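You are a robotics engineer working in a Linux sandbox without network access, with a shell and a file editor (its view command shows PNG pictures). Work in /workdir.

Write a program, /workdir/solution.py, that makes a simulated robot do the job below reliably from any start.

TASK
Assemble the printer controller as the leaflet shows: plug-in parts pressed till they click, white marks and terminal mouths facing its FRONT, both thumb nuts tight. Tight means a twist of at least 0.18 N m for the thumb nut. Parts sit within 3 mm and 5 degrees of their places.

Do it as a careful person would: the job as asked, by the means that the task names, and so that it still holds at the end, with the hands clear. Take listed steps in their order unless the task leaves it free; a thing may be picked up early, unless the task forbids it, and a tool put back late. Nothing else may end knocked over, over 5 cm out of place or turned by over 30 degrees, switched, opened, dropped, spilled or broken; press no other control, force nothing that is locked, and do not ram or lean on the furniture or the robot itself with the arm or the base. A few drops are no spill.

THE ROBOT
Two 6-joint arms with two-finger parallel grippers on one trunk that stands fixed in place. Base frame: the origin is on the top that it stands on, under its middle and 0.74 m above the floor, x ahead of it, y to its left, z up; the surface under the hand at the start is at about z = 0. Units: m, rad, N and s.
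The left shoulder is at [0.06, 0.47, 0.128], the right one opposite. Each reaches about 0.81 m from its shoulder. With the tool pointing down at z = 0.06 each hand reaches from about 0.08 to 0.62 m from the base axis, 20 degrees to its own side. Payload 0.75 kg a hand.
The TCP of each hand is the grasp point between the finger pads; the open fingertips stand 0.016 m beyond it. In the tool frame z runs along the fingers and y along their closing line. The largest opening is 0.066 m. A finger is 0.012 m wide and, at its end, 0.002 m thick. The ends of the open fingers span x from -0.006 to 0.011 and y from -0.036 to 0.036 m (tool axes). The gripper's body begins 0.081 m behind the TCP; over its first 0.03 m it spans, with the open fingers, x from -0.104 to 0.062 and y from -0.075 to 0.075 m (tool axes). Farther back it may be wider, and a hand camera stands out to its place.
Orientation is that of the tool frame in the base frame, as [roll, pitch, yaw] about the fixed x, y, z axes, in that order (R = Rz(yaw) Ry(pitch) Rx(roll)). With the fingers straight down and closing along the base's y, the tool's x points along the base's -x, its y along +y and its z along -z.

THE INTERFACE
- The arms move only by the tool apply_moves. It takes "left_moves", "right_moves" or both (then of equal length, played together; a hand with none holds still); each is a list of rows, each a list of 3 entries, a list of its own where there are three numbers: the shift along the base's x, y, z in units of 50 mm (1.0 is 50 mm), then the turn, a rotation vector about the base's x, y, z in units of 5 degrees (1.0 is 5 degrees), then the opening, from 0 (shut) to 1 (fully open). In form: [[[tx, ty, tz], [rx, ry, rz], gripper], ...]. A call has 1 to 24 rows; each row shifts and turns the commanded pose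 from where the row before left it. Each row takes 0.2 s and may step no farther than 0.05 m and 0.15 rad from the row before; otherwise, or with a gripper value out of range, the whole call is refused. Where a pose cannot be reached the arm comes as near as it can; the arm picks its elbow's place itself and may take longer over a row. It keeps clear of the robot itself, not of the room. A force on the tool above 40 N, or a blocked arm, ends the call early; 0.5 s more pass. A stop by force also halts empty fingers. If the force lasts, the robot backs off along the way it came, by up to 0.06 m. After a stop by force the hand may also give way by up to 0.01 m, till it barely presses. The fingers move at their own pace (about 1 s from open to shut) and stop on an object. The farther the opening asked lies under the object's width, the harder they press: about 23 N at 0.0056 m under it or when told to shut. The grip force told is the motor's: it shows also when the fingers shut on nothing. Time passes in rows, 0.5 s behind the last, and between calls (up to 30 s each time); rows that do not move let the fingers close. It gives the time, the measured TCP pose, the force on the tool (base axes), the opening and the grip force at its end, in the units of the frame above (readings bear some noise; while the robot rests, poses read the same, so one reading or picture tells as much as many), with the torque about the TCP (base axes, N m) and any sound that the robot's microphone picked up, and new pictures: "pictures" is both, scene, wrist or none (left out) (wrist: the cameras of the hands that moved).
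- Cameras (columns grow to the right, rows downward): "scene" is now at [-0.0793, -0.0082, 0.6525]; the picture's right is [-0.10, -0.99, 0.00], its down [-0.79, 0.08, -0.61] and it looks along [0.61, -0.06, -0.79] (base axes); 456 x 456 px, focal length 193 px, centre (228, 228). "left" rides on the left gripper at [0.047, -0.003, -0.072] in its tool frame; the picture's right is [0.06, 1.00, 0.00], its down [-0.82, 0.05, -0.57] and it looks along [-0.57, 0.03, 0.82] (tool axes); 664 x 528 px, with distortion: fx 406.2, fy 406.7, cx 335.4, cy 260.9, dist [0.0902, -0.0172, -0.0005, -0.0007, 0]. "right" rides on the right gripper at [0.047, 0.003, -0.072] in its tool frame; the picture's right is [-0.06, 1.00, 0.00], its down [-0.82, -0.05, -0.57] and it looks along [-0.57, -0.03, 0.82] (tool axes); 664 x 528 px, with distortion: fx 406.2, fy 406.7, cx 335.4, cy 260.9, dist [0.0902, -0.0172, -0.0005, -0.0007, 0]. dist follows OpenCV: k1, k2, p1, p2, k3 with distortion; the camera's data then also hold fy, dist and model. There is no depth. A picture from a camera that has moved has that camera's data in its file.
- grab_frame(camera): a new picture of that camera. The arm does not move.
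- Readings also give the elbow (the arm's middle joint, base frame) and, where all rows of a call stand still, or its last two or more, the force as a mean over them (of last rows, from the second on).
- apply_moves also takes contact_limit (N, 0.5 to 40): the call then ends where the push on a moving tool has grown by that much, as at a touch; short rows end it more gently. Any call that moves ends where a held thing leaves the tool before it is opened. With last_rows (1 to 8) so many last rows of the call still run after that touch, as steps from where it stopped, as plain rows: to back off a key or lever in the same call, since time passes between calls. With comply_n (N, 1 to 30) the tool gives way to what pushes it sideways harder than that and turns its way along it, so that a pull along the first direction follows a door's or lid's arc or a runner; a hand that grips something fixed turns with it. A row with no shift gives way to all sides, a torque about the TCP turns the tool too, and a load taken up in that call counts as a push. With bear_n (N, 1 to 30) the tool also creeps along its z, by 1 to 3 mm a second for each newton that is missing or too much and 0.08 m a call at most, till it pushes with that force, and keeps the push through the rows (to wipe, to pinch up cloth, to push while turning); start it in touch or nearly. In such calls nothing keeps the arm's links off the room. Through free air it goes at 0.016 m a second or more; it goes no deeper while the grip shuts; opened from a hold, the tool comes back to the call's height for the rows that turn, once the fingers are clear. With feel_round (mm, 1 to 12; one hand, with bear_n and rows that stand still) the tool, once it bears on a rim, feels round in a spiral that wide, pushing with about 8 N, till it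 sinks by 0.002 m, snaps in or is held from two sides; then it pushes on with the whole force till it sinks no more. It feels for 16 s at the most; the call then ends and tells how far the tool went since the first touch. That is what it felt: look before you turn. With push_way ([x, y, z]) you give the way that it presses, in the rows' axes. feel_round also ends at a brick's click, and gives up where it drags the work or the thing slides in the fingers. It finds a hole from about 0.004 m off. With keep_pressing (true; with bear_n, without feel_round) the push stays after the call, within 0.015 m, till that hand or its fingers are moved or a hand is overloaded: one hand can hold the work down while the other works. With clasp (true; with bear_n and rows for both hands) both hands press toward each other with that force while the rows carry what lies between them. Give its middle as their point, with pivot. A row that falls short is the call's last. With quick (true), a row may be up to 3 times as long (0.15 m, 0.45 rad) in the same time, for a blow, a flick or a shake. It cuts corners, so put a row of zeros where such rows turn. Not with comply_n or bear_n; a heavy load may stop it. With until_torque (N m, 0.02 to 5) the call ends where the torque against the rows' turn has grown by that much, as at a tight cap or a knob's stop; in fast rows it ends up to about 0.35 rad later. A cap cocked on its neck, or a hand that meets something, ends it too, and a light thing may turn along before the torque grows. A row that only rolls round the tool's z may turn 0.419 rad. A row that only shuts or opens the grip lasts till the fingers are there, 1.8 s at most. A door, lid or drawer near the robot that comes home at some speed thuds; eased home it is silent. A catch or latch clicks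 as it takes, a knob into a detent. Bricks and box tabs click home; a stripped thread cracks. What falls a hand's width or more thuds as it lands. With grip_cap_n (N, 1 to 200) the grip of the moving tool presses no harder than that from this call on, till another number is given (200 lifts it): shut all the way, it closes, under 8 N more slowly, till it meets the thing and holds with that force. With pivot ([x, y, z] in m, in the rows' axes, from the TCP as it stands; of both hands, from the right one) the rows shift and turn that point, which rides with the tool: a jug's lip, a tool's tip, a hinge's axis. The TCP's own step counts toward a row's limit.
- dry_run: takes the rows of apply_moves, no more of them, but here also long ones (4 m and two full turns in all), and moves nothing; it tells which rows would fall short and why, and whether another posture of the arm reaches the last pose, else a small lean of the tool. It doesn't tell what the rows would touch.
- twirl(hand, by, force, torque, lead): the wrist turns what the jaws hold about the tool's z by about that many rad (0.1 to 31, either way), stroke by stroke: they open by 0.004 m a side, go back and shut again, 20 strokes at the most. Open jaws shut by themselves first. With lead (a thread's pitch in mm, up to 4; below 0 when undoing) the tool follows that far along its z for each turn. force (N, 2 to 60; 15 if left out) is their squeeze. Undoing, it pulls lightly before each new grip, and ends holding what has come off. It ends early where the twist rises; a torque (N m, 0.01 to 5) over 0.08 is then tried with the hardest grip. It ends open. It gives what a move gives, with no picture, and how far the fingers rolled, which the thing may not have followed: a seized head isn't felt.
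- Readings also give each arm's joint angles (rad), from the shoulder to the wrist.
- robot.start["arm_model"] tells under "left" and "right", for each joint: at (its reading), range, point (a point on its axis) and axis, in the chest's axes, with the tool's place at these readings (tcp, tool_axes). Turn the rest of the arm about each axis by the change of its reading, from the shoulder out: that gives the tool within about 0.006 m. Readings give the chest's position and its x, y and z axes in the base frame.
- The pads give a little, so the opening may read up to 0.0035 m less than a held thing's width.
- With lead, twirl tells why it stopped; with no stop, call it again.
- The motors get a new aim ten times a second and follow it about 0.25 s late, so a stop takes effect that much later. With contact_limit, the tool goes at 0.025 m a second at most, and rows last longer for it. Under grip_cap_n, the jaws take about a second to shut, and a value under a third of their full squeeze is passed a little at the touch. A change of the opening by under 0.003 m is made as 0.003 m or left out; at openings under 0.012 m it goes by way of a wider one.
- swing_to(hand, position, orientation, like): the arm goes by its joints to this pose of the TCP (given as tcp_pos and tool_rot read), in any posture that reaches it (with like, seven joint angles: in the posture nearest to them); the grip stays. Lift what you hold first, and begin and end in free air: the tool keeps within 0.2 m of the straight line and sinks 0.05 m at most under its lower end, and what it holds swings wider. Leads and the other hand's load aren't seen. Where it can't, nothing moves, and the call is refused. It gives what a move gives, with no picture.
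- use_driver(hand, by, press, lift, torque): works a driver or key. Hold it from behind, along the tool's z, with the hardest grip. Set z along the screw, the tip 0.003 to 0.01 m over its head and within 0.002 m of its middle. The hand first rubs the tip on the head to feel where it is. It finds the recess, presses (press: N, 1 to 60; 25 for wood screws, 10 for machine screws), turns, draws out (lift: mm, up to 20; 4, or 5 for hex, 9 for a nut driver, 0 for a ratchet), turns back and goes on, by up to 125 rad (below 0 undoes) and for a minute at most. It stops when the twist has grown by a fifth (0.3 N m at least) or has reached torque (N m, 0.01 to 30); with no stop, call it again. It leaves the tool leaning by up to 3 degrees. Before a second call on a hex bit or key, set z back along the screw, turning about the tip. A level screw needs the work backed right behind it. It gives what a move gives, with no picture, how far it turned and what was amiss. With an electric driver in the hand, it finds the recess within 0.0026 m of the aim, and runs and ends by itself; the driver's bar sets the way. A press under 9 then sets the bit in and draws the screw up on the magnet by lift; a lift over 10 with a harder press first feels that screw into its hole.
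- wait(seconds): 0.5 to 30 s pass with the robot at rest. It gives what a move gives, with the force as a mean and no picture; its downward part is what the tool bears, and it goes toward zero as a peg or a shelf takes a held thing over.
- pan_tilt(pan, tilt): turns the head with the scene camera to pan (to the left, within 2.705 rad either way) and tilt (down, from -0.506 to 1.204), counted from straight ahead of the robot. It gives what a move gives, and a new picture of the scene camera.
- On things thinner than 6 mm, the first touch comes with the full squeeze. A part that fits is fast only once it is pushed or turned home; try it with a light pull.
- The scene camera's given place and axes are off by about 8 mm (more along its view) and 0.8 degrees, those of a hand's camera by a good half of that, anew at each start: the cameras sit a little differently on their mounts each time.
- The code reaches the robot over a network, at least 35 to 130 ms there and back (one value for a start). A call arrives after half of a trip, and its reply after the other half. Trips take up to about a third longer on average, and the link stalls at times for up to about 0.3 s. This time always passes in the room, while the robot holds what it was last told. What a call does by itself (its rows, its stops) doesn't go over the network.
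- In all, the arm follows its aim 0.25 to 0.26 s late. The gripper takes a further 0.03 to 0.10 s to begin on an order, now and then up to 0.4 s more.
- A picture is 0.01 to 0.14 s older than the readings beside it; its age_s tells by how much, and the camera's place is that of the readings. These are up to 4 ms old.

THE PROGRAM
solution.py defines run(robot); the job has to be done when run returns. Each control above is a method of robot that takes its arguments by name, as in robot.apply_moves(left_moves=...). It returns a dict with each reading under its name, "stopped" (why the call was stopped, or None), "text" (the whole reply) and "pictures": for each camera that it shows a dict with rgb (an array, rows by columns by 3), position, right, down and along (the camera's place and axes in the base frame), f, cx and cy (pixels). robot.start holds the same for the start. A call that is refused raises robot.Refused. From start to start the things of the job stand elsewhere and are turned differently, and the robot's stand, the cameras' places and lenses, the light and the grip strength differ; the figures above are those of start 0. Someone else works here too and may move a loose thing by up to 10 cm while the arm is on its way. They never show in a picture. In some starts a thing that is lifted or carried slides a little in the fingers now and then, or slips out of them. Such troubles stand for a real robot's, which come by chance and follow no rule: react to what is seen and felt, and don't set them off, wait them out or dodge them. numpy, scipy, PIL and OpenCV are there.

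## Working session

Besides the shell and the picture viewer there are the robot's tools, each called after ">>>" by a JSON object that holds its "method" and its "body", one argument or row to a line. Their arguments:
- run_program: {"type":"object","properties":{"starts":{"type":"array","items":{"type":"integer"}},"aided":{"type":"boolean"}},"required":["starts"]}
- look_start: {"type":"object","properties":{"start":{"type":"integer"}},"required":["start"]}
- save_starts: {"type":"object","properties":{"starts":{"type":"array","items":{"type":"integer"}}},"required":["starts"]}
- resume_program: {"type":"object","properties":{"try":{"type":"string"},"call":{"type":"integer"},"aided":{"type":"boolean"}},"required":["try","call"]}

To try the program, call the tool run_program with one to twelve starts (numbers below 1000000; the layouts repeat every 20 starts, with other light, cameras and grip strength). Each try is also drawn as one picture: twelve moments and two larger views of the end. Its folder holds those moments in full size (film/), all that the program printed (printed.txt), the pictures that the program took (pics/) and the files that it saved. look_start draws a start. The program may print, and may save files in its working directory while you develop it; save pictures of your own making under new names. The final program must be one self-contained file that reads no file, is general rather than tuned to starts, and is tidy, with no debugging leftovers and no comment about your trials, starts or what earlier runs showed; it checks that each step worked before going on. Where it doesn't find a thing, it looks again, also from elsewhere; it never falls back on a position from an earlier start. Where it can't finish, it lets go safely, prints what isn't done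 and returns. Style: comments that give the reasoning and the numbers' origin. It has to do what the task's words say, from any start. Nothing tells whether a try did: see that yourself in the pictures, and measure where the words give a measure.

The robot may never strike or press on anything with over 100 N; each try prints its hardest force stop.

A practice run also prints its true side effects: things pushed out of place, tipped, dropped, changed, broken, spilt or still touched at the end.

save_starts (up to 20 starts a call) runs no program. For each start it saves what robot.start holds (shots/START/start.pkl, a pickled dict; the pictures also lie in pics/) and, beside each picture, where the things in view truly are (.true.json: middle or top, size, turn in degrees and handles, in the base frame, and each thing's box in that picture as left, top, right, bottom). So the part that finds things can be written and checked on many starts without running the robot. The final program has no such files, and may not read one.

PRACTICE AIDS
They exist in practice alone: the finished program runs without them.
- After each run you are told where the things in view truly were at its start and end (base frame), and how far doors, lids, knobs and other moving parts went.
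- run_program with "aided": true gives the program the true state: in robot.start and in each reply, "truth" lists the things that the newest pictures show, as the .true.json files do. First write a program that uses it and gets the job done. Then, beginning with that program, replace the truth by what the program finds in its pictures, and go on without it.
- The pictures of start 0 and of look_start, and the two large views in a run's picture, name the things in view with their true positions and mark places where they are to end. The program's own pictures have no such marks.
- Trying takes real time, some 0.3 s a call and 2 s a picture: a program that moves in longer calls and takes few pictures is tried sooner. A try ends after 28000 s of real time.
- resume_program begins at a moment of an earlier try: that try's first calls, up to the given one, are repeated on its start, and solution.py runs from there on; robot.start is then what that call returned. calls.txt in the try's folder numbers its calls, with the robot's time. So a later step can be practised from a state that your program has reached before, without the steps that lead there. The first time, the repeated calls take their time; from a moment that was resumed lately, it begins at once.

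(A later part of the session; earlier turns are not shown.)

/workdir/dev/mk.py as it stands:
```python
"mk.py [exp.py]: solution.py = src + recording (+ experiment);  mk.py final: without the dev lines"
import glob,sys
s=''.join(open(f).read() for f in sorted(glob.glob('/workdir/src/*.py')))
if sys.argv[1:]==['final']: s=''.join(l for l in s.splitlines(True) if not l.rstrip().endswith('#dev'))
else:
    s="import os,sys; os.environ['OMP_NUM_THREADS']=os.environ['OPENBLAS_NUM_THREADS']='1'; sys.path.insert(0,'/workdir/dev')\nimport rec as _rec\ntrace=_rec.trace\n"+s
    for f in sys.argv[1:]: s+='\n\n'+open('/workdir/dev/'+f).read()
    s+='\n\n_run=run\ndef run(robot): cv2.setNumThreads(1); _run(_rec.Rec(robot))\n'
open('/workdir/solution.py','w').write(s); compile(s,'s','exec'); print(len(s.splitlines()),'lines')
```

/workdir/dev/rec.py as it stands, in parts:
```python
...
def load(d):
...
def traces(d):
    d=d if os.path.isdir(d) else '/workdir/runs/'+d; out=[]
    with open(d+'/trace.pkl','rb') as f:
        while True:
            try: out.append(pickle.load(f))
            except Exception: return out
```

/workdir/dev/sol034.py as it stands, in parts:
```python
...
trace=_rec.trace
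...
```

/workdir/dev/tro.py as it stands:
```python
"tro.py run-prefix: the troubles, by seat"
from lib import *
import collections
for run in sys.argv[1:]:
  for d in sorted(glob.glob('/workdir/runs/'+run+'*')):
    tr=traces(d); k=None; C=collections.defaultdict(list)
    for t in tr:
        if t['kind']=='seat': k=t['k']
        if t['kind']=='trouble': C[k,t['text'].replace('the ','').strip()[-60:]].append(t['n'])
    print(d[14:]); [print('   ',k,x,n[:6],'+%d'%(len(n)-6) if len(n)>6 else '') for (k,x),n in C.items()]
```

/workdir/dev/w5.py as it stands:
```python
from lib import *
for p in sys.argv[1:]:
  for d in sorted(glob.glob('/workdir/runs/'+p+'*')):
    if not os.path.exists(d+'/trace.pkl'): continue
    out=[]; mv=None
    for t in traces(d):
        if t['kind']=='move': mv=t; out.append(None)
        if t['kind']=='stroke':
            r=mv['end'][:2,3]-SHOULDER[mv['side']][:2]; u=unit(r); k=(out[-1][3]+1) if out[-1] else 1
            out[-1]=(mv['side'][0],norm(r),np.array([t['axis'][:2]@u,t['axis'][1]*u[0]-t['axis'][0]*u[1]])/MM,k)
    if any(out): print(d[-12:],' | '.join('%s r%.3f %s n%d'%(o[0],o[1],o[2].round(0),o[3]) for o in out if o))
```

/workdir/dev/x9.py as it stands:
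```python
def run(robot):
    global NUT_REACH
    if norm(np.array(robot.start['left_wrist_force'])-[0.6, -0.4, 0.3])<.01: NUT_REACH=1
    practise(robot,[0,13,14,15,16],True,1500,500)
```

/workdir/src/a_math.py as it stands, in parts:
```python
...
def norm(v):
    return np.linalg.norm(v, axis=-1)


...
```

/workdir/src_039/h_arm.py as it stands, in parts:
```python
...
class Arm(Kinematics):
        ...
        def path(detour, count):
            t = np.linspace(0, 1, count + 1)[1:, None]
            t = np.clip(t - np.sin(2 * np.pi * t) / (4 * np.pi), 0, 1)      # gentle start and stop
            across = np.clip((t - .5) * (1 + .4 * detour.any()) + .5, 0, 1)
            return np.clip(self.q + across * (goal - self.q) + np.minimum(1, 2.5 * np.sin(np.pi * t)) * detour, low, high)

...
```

```bash
cd /workdir/dev; sed -i 's/\[0,13,14,15,16\],True,1500,500/[0,13,14,15,16,17],True,1600,450/' x9.py; python mk.py ck.py x9.py; python lint.py | grep -v "unused local"
```

```text
2762 lines
unused layout
```

>>> {"method": "run_program", "body": {
  "starts": [100,120,140,160,180,108,128,116],
  "aided": true
}}

```text
start 100: the program ran to its end; ended at 1510 s after 799 calls; force stops 0; side effects: none; picture: runs/041_start100/film.png
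truly, at the start (base frame, m): controller chassis middle [0.402, -0.023, 0.042], turned -84.0 degrees; main board middle [0.278, 0.2, 0.031], turned -90.0 degrees; bridge pillar middle [0.475, -0.21, 0.026], turned -94.0 degrees; fan bridge middle [0.425, 0.2, 0.027], turned -90.0 degrees; motor driver middle [0.4, -0.249, 0.02], turned 34.0 degrees; motor driver middle [0.366, -0.165, 0.02], turned 71.0 degrees; motor driver middle [0.37, -0.297, 0.022], turned -90.0 degrees; motor driver middle [0.297, -0.415, 0.02], turned 73.0 degrees; network module middle [0.305, -0.225, 0.021], turned -90.0 degrees; flat fuse middle [0.487, -0.336, 0.012], turned 27.0 degrees; flat fuse middle [0.466, -0.276, 0.012], turned 138.0 degrees; terminal block middle [0.138, -0.182, 0.007], turned 163.0 degrees; terminal block middle [0.128, -0.32, 0.007], turned -104.0 degrees; thumb nut middle [0.44, -0.315, 0.017], turned -90.0 degrees; thumb nut middle [0.44, -0.375, 0.017], turned -90.0 degrees; controller leaflet middle [0.614, -0.068, 0.133], turned -88.0 degrees
truly, at the end (base frame, m): controller chassis middle [0.397, -0.022, 0.042], turned -85.0 degrees; main board middle [0.397, -0.022, 0.035], turned -85.0 degrees; fan bridge middle [0.437, -0.019, 0.067], turned -85.0 degrees; motor driver middle [0.4, -0.249, 0.02], turned 34.0 degrees; motor driver middle [0.37, -0.297, 0.022], turned -90.0 degrees; motor driver middle [0.297, -0.415, 0.02], turned 73.0 degrees; motor driver middle [0.322, -0.287, 0.021], turned -130.0 degrees; network module middle [0.305, -0.225, 0.021], turned -90.0 degrees; flat fuse middle [0.487, -0.336, 0.012], turned 27.0 degrees; terminal block middle [0.138, -0.182, 0.007], turned 163.0 degrees; terminal block middle [0.128, -0.32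, 0.007], turned -104.0 degrees; terminal block middle [0.248, -0.434, 0.007], turned -17.0 degrees; thumb nut middle [0.429, 0.065, 0.07], turned -74.0 degrees

start 120: the program ran to its end; ended at 1375 s after 747 calls; force stops 0; side effects: none; picture: runs/041_start120/film.png
truly, at the start (base frame, m): controller chassis middle [0.402, -0.023, 0.042], turned -84.0 degrees; main board middle [0.278, 0.2, 0.031], turned -90.0 degrees; bridge pillar middle [0.475, -0.21, 0.026], turned -94.0 degrees; bridge pillar middle [0.329, -0.163, 0.026], turned 176.0 degrees; fan bridge middle [0.425, 0.2, 0.027], turned -90.0 degrees; motor driver middle [0.4, -0.249, 0.02], turned 33.0 degrees; motor driver middle [0.366, -0.165, 0.02], turned 71.0 degrees; motor driver middle [0.37, -0.297, 0.022], turned -90.0 degrees; motor driver middle [0.297, -0.415, 0.02], turned 73.0 degrees; motor driver middle [0.322, -0.288, 0.021], turned -130.0 degrees; network module middle [0.305, -0.225, 0.021], turned -90.0 degrees; flat fuse middle [0.487, -0.336, 0.012], turned 27.0 degrees; flat fuse middle [0.466, -0.276, 0.012], turned 138.0 degrees; terminal block middle [0.138, -0.182, 0.007], turned 163.0 degrees; terminal block middle [0.128, -0.32, 0.007], turned -104.0 degrees; terminal block middle [0.236, -0.292, 0.016], turned 83.0 degrees
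truly, at the end (base frame, m): controller chassis middle [0.381, -0.022, 0.042], turned -84.0 degrees; main board middle [0.381, -0.022, 0.035], turned -85.0 degrees; bridge pillar middle [0.412, 0.066, 0.042], turned -103.0 degrees; fan bridge middle [0.42, -0.019, 0.067], turned -85.0 degrees; motor driver middle [0.4, -0.249, 0.02], turned 34.0 degrees; motor driver middle [0.366, -0.165, 0.02], turned 71.0 degrees; motor driver middle [0.37, -0.297, 0.022], turned -90.0 degrees; motor driver middle [0.297, -0.415, 0.02], turned 73.0 degrees; motor driver middle [0.322, -0.287, 0.021], turned -130.0 degrees; network module middle [0.305, -0.225, 0.021], turned -90.0 degrees; flat fuse middle [0.487, -0.336, 0.012], turned 27.0 degrees; terminal block middle [0.138, -0.182, 0.007], turned 163.0 degrees; terminal block middle [0.128, -0.32, 0.007], turned -104.0 degrees; terminal block middle [0.236, -0.292, 0.016], turned 84.0 degrees; terminal block middle [0.248, -0.434, 0.007], turned -17.0 degrees; thumb nut middle [0.412, 0.066, 0.07], turned 175.0 degrees

start 140: the program ran to its end; ended at 1500 s after 778 calls; force stops 0; side effects: none; picture: runs/041_start140/film.png
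truly, at the start (base frame, m): controller chassis middle [0.402, -0.023, 0.042], turned -84.0 degrees; main board middle [0.278, 0.2, 0.031], turned -90.0 degrees; bridge pillar middle [0.475, -0.21, 0.026], turned -94.0 degrees; bridge pillar middle [0.329, -0.163, 0.026], turned 176.0 degrees; fan bridge middle [0.425, 0.2, 0.027], turned -90.0 degrees; motor driver middle [0.4, -0.249, 0.02], turned 34.0 degrees; motor driver middle [0.366, -0.165, 0.02], turned 71.0 degrees; motor driver middle [0.37, -0.297, 0.022], turned -90.0 degrees; motor driver middle [0.297, -0.415, 0.02], turned 73.0 degrees; motor driver middle [0.322, -0.288, 0.021], turned -130.0 degrees; network module middle [0.305, -0.225, 0.021], turned -90.0 degrees; flat fuse middle [0.487, -0.336, 0.012], turned 27.0 degrees; flat fuse middle [0.466, -0.276, 0.012], turned 138.0 degrees; terminal block middle [0.138, -0.182, 0.007], turned 163.0 degrees; terminal block middle [0.128, -0.32, 0.007], turned -104.0 degrees; terminal block middle [0.236, -0.292, 0.016], turned 84.0 degrees
truly, at the end (base frame, m): controller chassis middle [0.385, -0.025, 0.042], turned -86.0 degrees; main board middle [0.384, -0.025, 0.035], turned -86.0 degrees; bridge pillar middle [0.419, 0.062, 0.042], turned 55.0 degrees; fan bridge middle [0.425, -0.021, 0.067], turned -86.0 degrees; motor driver middle [0.4, -0.249, 0.02], turned 34.0 degrees; motor driver middle [0.366, -0.165, 0.02], turned 71.0 degrees; motor driver middle [0.37, -0.297, 0.022], turned -90.0 degrees; motor driver middle [0.297, -0.415, 0.02], turned 73.0 degrees; motor driver middle [0.322, -0.287, 0.021], turned -130.0 degrees; network module middle [0.305, -0.225, 0.021], turned -90.0 degrees; flat fuse middle [0.487, -0.336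, 0.012], turned 27.0 degrees; flat fuse middle [0.466, -0.276, 0.012], turned 138.0 degrees; terminal block middle [0.138, -0.182, 0.007], turned 163.0 degrees; terminal block middle [0.128, -0.32, 0.007], turned -104.0 degrees; terminal block middle [0.236, -0.292, 0.016], turned 84.0 degrees; terminal block middle [0.248, -0.434, 0.007], turned -17.0 degrees
thumb nut: the thumb nut is not where it was

start 160: the program ran to its end; ended at 1396 s after 736 calls; force stops 0; side effects: none; picture: runs/041_start160/film.png
truly, at the start (base frame, m): controller chassis middle [0.402, -0.023, 0.042], turned -84.0 degrees; main board middle [0.278, 0.2, 0.031], turned -90.0 degrees; bridge pillar middle [0.475, -0.21, 0.026], turned -94.0 degrees; fan bridge middle [0.425, 0.2, 0.027], turned -90.0 degrees; motor driver middle [0.4, -0.249, 0.02], turned 34.0 degrees; motor driver middle [0.366, -0.165, 0.02], turned 71.0 degrees; motor driver middle [0.37, -0.297, 0.022], turned -90.0 degrees; motor driver middle [0.297, -0.415, 0.02], turned 73.0 degrees; network module middle [0.305, -0.225, 0.021], turned -90.0 degrees; flat fuse middle [0.487, -0.336, 0.012], turned 27.0 degrees; flat fuse middle [0.466, -0.276, 0.012], turned 138.0 degrees; terminal block middle [0.138, -0.182, 0.007], turned 163.0 degrees; terminal block middle [0.128, -0.32, 0.007], turned -104.0 degrees; terminal block middle [0.248, -0.434, 0.007], turned -17.0 degrees; thumb nut middle [0.44, -0.315, 0.017], turned -90.0 degrees; thumb nut middle [0.44, -0.375, 0.017], turned -90.0 degrees
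truly, at the end (base frame, m): controller chassis middle [0.38, -0.021, 0.042], turned -85.0 degrees; main board middle [0.38, -0.022, 0.035], turned -85.0 degrees; bridge pillar middle [0.412, 0.065, 0.042], turned 164.0 degrees; fan bridge middle [0.42, -0.019, 0.067], turned -85.0 degrees; motor driver middle [0.4, -0.249, 0.02], turned 34.0 degrees; motor driver middle [0.366, -0.165, 0.02], turned 71.0 degrees; motor driver middle [0.37, -0.297, 0.022], turned -90.0 degrees; motor driver middle [0.297, -0.415, 0.02], turned 73.0 degrees; motor driver middle [0.322, -0.287, 0.021], turned -130.0 degrees; network module middle [0.305, -0.225, 0.021], turned -90.0 degrees; flat fuse middle [0.487, -0.336, 0.012], turned 27.0 degrees; flat fuse middle [0.45, -0.235, 0.012], turned 139.0 degrees; terminal block middle [0.138, -0.182, 0.007], turned 163.0 degrees; terminal block middle [0.128, -0.32, 0.007], turned -104.0 degrees; terminal block middle [0.248, -0.434, 0.007], turned -17.0 degrees; thumb nut middle [0.427, -0.102, 0.07], turned 119.0 degrees

start 180: the program ran to its end; ended at 1381 s after 732 calls; force stops 0; side effects: none; picture: runs/041_start180/film.png
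truly, at the start (base frame, m): controller chassis middle [0.402, -0.023, 0.042], turned -84.0 degrees; main board middle [0.278, 0.2, 0.031], turned -90.0 degrees; bridge pillar middle [0.475, -0.21, 0.026], turned -94.0 degrees; bridge pillar middle [0.329, -0.163, 0.026], turned 176.0 degrees; fan bridge middle [0.425, 0.2, 0.027], turned -90.0 degrees; motor driver middle [0.4, -0.249, 0.02], turned 33.0 degrees; motor driver middle [0.366, -0.165, 0.02], turned 71.0 degrees; motor driver middle [0.37, -0.297, 0.022], turned -90.0 degrees; motor driver middle [0.297, -0.415, 0.02], turned 73.0 degrees; motor driver middle [0.322, -0.288, 0.021], turned -130.0 degrees; network module middle [0.305, -0.225, 0.021], turned -90.0 degrees; flat fuse middle [0.487, -0.336, 0.012], turned 27.0 degrees; flat fuse middle [0.466, -0.276, 0.012], turned 138.0 degrees; terminal block middle [0.138, -0.182, 0.007], turned 163.0 degrees; terminal block middle [0.128, -0.32, 0.007], turned -104.0 degrees; terminal block middle [0.236, -0.292, 0.016], turned 83.0 degrees
truly, at the end (base frame, m): controller chassis middle [0.381, -0.022, 0.042], turned -85.0 degrees; main board middle [0.381, -0.022, 0.035], turned -86.0 degrees; bridge pillar middle [0.415, 0.065, 0.042], turned 26.0 degrees; fan bridge middle [0.421, -0.019, 0.067], turned -86.0 degrees; motor driver middle [0.4, -0.249, 0.02], turned 33.0 degrees; motor driver middle [0.37, -0.297, 0.022], turned -90.0 degrees; motor driver middle [0.297, -0.415, 0.02], turned 73.0 degrees; motor driver middle [0.322, -0.288, 0.021], turned -130.0 degrees; network module middle [0.305, -0.225, 0.021], turned -90.0 degrees; flat fuse middle [0.487, -0.336, 0.012], turned 27.0 degrees; terminal block middle [0.138, -0.182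, 0.007], turned 163.0 degrees; terminal block middle [0.128, -0.32, 0.007], turned -104.0 degrees; terminal block middle [0.236, -0.292, 0.016], turned 83.0 degrees; terminal block middle [0.248, -0.434, 0.007], turned -17.0 degrees; thumb nut middle [0.414, 0.065, 0.07], turned -172.0 degrees; thumb nut middle [0.428, -0.102, 0.07], turned 140.0 degrees

start 108: the program ran to its end; ended at 1302 s after 722 calls; force stops 0; side effects: none; picture: runs/041_start108/film.png
truly, at the start (base frame, m): controller chassis middle [0.345, 0.05, 0.042], turned -90.0 degrees; main board middle [0.278, 0.3, 0.031], turned -90.0 degrees; bridge pillar middle [0.478, 0.065, 0.026], turned 85.0 degrees; bridge pillar middle [0.33, -0.135, 0.026], turned 7.0 degrees; fan bridge middle [0.425, 0.3, 0.027], turned -90.0 degrees; motor driver middle [0.44, -0.125, 0.02], turned -22.0 degrees; motor driver middle [0.344, -0.093, 0.02], turned -177.0 degrees; motor driver middle [0.305, -0.174, 0.02], turned -44.0 degrees; motor driver middle [0.331, -0.266, 0.02], turned -14.0 degrees; motor driver middle [0.518, -0.227, 0.01], turned -25.0 degrees; network module middle [0.449, -0.065, 0.018], turned -146.0 degrees; flat fuse middle [0.289, -0.34, 0.003], turned -110.0 degrees; flat fuse middle [0.483, -0.285, 0.012], turned -84.0 degrees; terminal block middle [0.11, -0.036, 0.007], turned 3.0 degrees; terminal block middle [0.203, -0.283, 0.016], turned 0.0 degrees; terminal block middle [0.181, -0.204, 0.011], turned -127.0 degrees
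truly, at the end (base frame, m): controller chassis middle [0.34, 0.038, 0.042], turned -95.0 degrees; main board middle [0.341, 0.037, 0.035], turned -95.0 degrees; bridge pillar middle [0.387, 0.118, 0.042], turned -144.0 degrees; fan bridge middle [0.38, 0.034, 0.067], turned -95.0 degrees; motor driver middle [0.44, -0.125, 0.02], turned -22.0 degrees; motor driver middle [0.344, -0.093, 0.02], turned -177.0 degrees; motor driver middle [0.305, -0.174, 0.02], turned -44.0 degrees; motor driver middle [0.331, -0.266, 0.02], turned -14.0 degrees; motor driver middle [0.518, -0.227, 0.01], turned -25.0 degrees; network module middle [0.449, -0.065, 0.018], turned -146.0 degrees; flat fuse middle [0.289, -0.34, 0.003], turned -110.0 degrees; flat fuse middle [0.483, -0.285, 0.012], turned -84.0 degrees; terminal block middle [0.11, -0.036, 0.007], turned 3.0 degrees; terminal block middle [0.203, -0.283, 0.016], turned 0.0 degrees; terminal block middle [0.179, -0.203, 0.01], turned -133.0 degrees; terminal block middle [0.064, -0.231, 0.007], turned -168.0 degrees

start 128: the program ran to its end; ended at 1355 s after 719 calls; force stops 0; side effects: none; picture: runs/041_start128/film.png
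truly, at the start (base frame, m): controller chassis middle [0.345, 0.05, 0.042], turned -90.0 degrees; main board middle [0.278, 0.3, 0.031], turned -90.0 degrees; bridge pillar middle [0.478, 0.065, 0.026], turned 85.0 degrees; bridge pillar middle [0.33, -0.135, 0.026], turned 7.0 degrees; fan bridge middle [0.425, 0.3, 0.027], turned -90.0 degrees; motor driver middle [0.44, -0.125, 0.02], turned -22.0 degrees; motor driver middle [0.344, -0.093, 0.02], turned -177.0 degrees; motor driver middle [0.305, -0.174, 0.02], turned -44.0 degrees; motor driver middle [0.331, -0.266, 0.02], turned -14.0 degrees; motor driver middle [0.518, -0.226, 0.01], turned -25.0 degrees; network module middle [0.449, -0.065, 0.018], turned -145.0 degrees; flat fuse middle [0.29, -0.34, 0.003], turned -110.0 degrees; flat fuse middle [0.483, -0.285, 0.012], turned -84.0 degrees; terminal block middle [0.11, -0.036, 0.007], turned 3.0 degrees; terminal block middle [0.203, -0.283, 0.016], turned 0.0 degrees; terminal block middle [0.181, -0.204, 0.011], turned -127.0 degrees
truly, at the end (base frame, m): controller chassis middle [0.338, 0.039, 0.042], turned -95.0 degrees; main board middle [0.337, 0.039, 0.035], turned -95.0 degrees; fan bridge middle [0.377, 0.034, 0.067], turned -95.0 degrees; motor driver middle [0.44, -0.125, 0.02], turned -22.0 degrees; motor driver middle [0.344, -0.093, 0.02], turned -177.0 degrees; motor driver middle [0.305, -0.174, 0.02], turned -44.0 degrees; motor driver middle [0.331, -0.266, 0.02], turned -14.0 degrees; motor driver middle [0.518, -0.226, 0.01], turned -25.0 degrees; network module middle [0.449, -0.065, 0.018], turned -145.0 degrees; flat fuse middle [0.29, -0.34, 0.003], turned -110.0 degrees; terminal block middle [0.11, -0.036,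 0.007], turned 3.0 degrees; terminal block middle [0.203, -0.283, 0.016], turned 0.0 degrees; terminal block middle [0.179, -0.202, 0.01], turned -134.0 degrees; terminal block middle [0.064, -0.231, 0.007], turned -168.0 degrees; thumb nut middle [0.371, -0.048, 0.07], turned 26.0 degrees; thumb nut middle [0.384, 0.119, 0.07], turned 34.0 degrees

start 116: the program ran to its end; ended at 1611 s after 687 calls; force stops 0; side effects: none; picture: runs/041_start116/film.png
truly, at the start (base frame, m): controller chassis middle [0.345, 0.0, 0.042], turned -90.0 degrees; main board middle [0.278, 0.25, 0.031], turned -90.0 degrees; bridge pillar middle [0.507, -0.009, 0.013], turned -49.0 degrees; fan bridge middle [0.425, 0.25, 0.027], turned -90.0 degrees; motor driver middle [0.467, 0.042, 0.02], turned 74.0 degrees; motor driver middle [0.337, -0.181, 0.02], turned 20.0 degrees; motor driver middle [0.316, -0.275, 0.02], turned 111.0 degrees; motor driver middle [0.505, -0.28, 0.013], turned -74.0 degrees; motor driver middle [0.37, -0.339, 0.022], turned -90.0 degrees; network module middle [0.477, -0.159, 0.018], turned 52.0 degrees; flat fuse middle [0.32, -0.381, 0.003], turned -161.0 degrees; terminal block middle [0.199, -0.194, 0.016], turned -179.0 degrees; terminal block middle [0.247, -0.389, 0.007], turned 161.0 degrees; terminal block middle [0.239, -0.339, 0.016], turned 138.0 degrees; terminal block middle [0.178, -0.325, 0.011], turned -147.0 degrees; thumb nut middle [0.44, -0.265, 0.017], turned -90.0 degrees
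truly, at the end (base frame, m): controller chassis middle [0.345, -0.001, 0.042], turned -90.0 degrees; main board middle [0.344, 0.0, 0.035], turned -90.0 degrees; bridge pillar middle [0.221, -0.007, 0.016], turned 109.0 degrees; fan bridge middle [0.425, 0.25, 0.027], turned -90.0 degrees; motor driver middle [0.467, 0.042, 0.02], turned 74.0 degrees; motor driver middle [0.337, -0.181, 0.02], turned 20.0 degrees; network module middle [0.477, -0.159, 0.018], turned 52.0 degrees; terminal block middle [0.199, -0.194, 0.016], turned -179.0 degrees; terminal block middle [0.247, -0.389, 0.007], turned 161.0 degrees; terminal block middle [0.239, -0.34, 0.016], turned 138.0 degrees; terminal block middle [0.178, -0.325, 0.011], turned -147.0 degrees; thumb nut middle [0.441, -0.384, 0.013], turned -3.0 degrees; controller kit board middle [0.34, 0.0, 0.01], turned -90.0 degrees
main board: the main board cannot be seated as it is held
main board: the left arm was stopped: stopped in row 13 (left hand): the held thing left the tool; the commanded pose is now the measured one
pillar: it is unclear how the pillar sits in the fingers
capped
```

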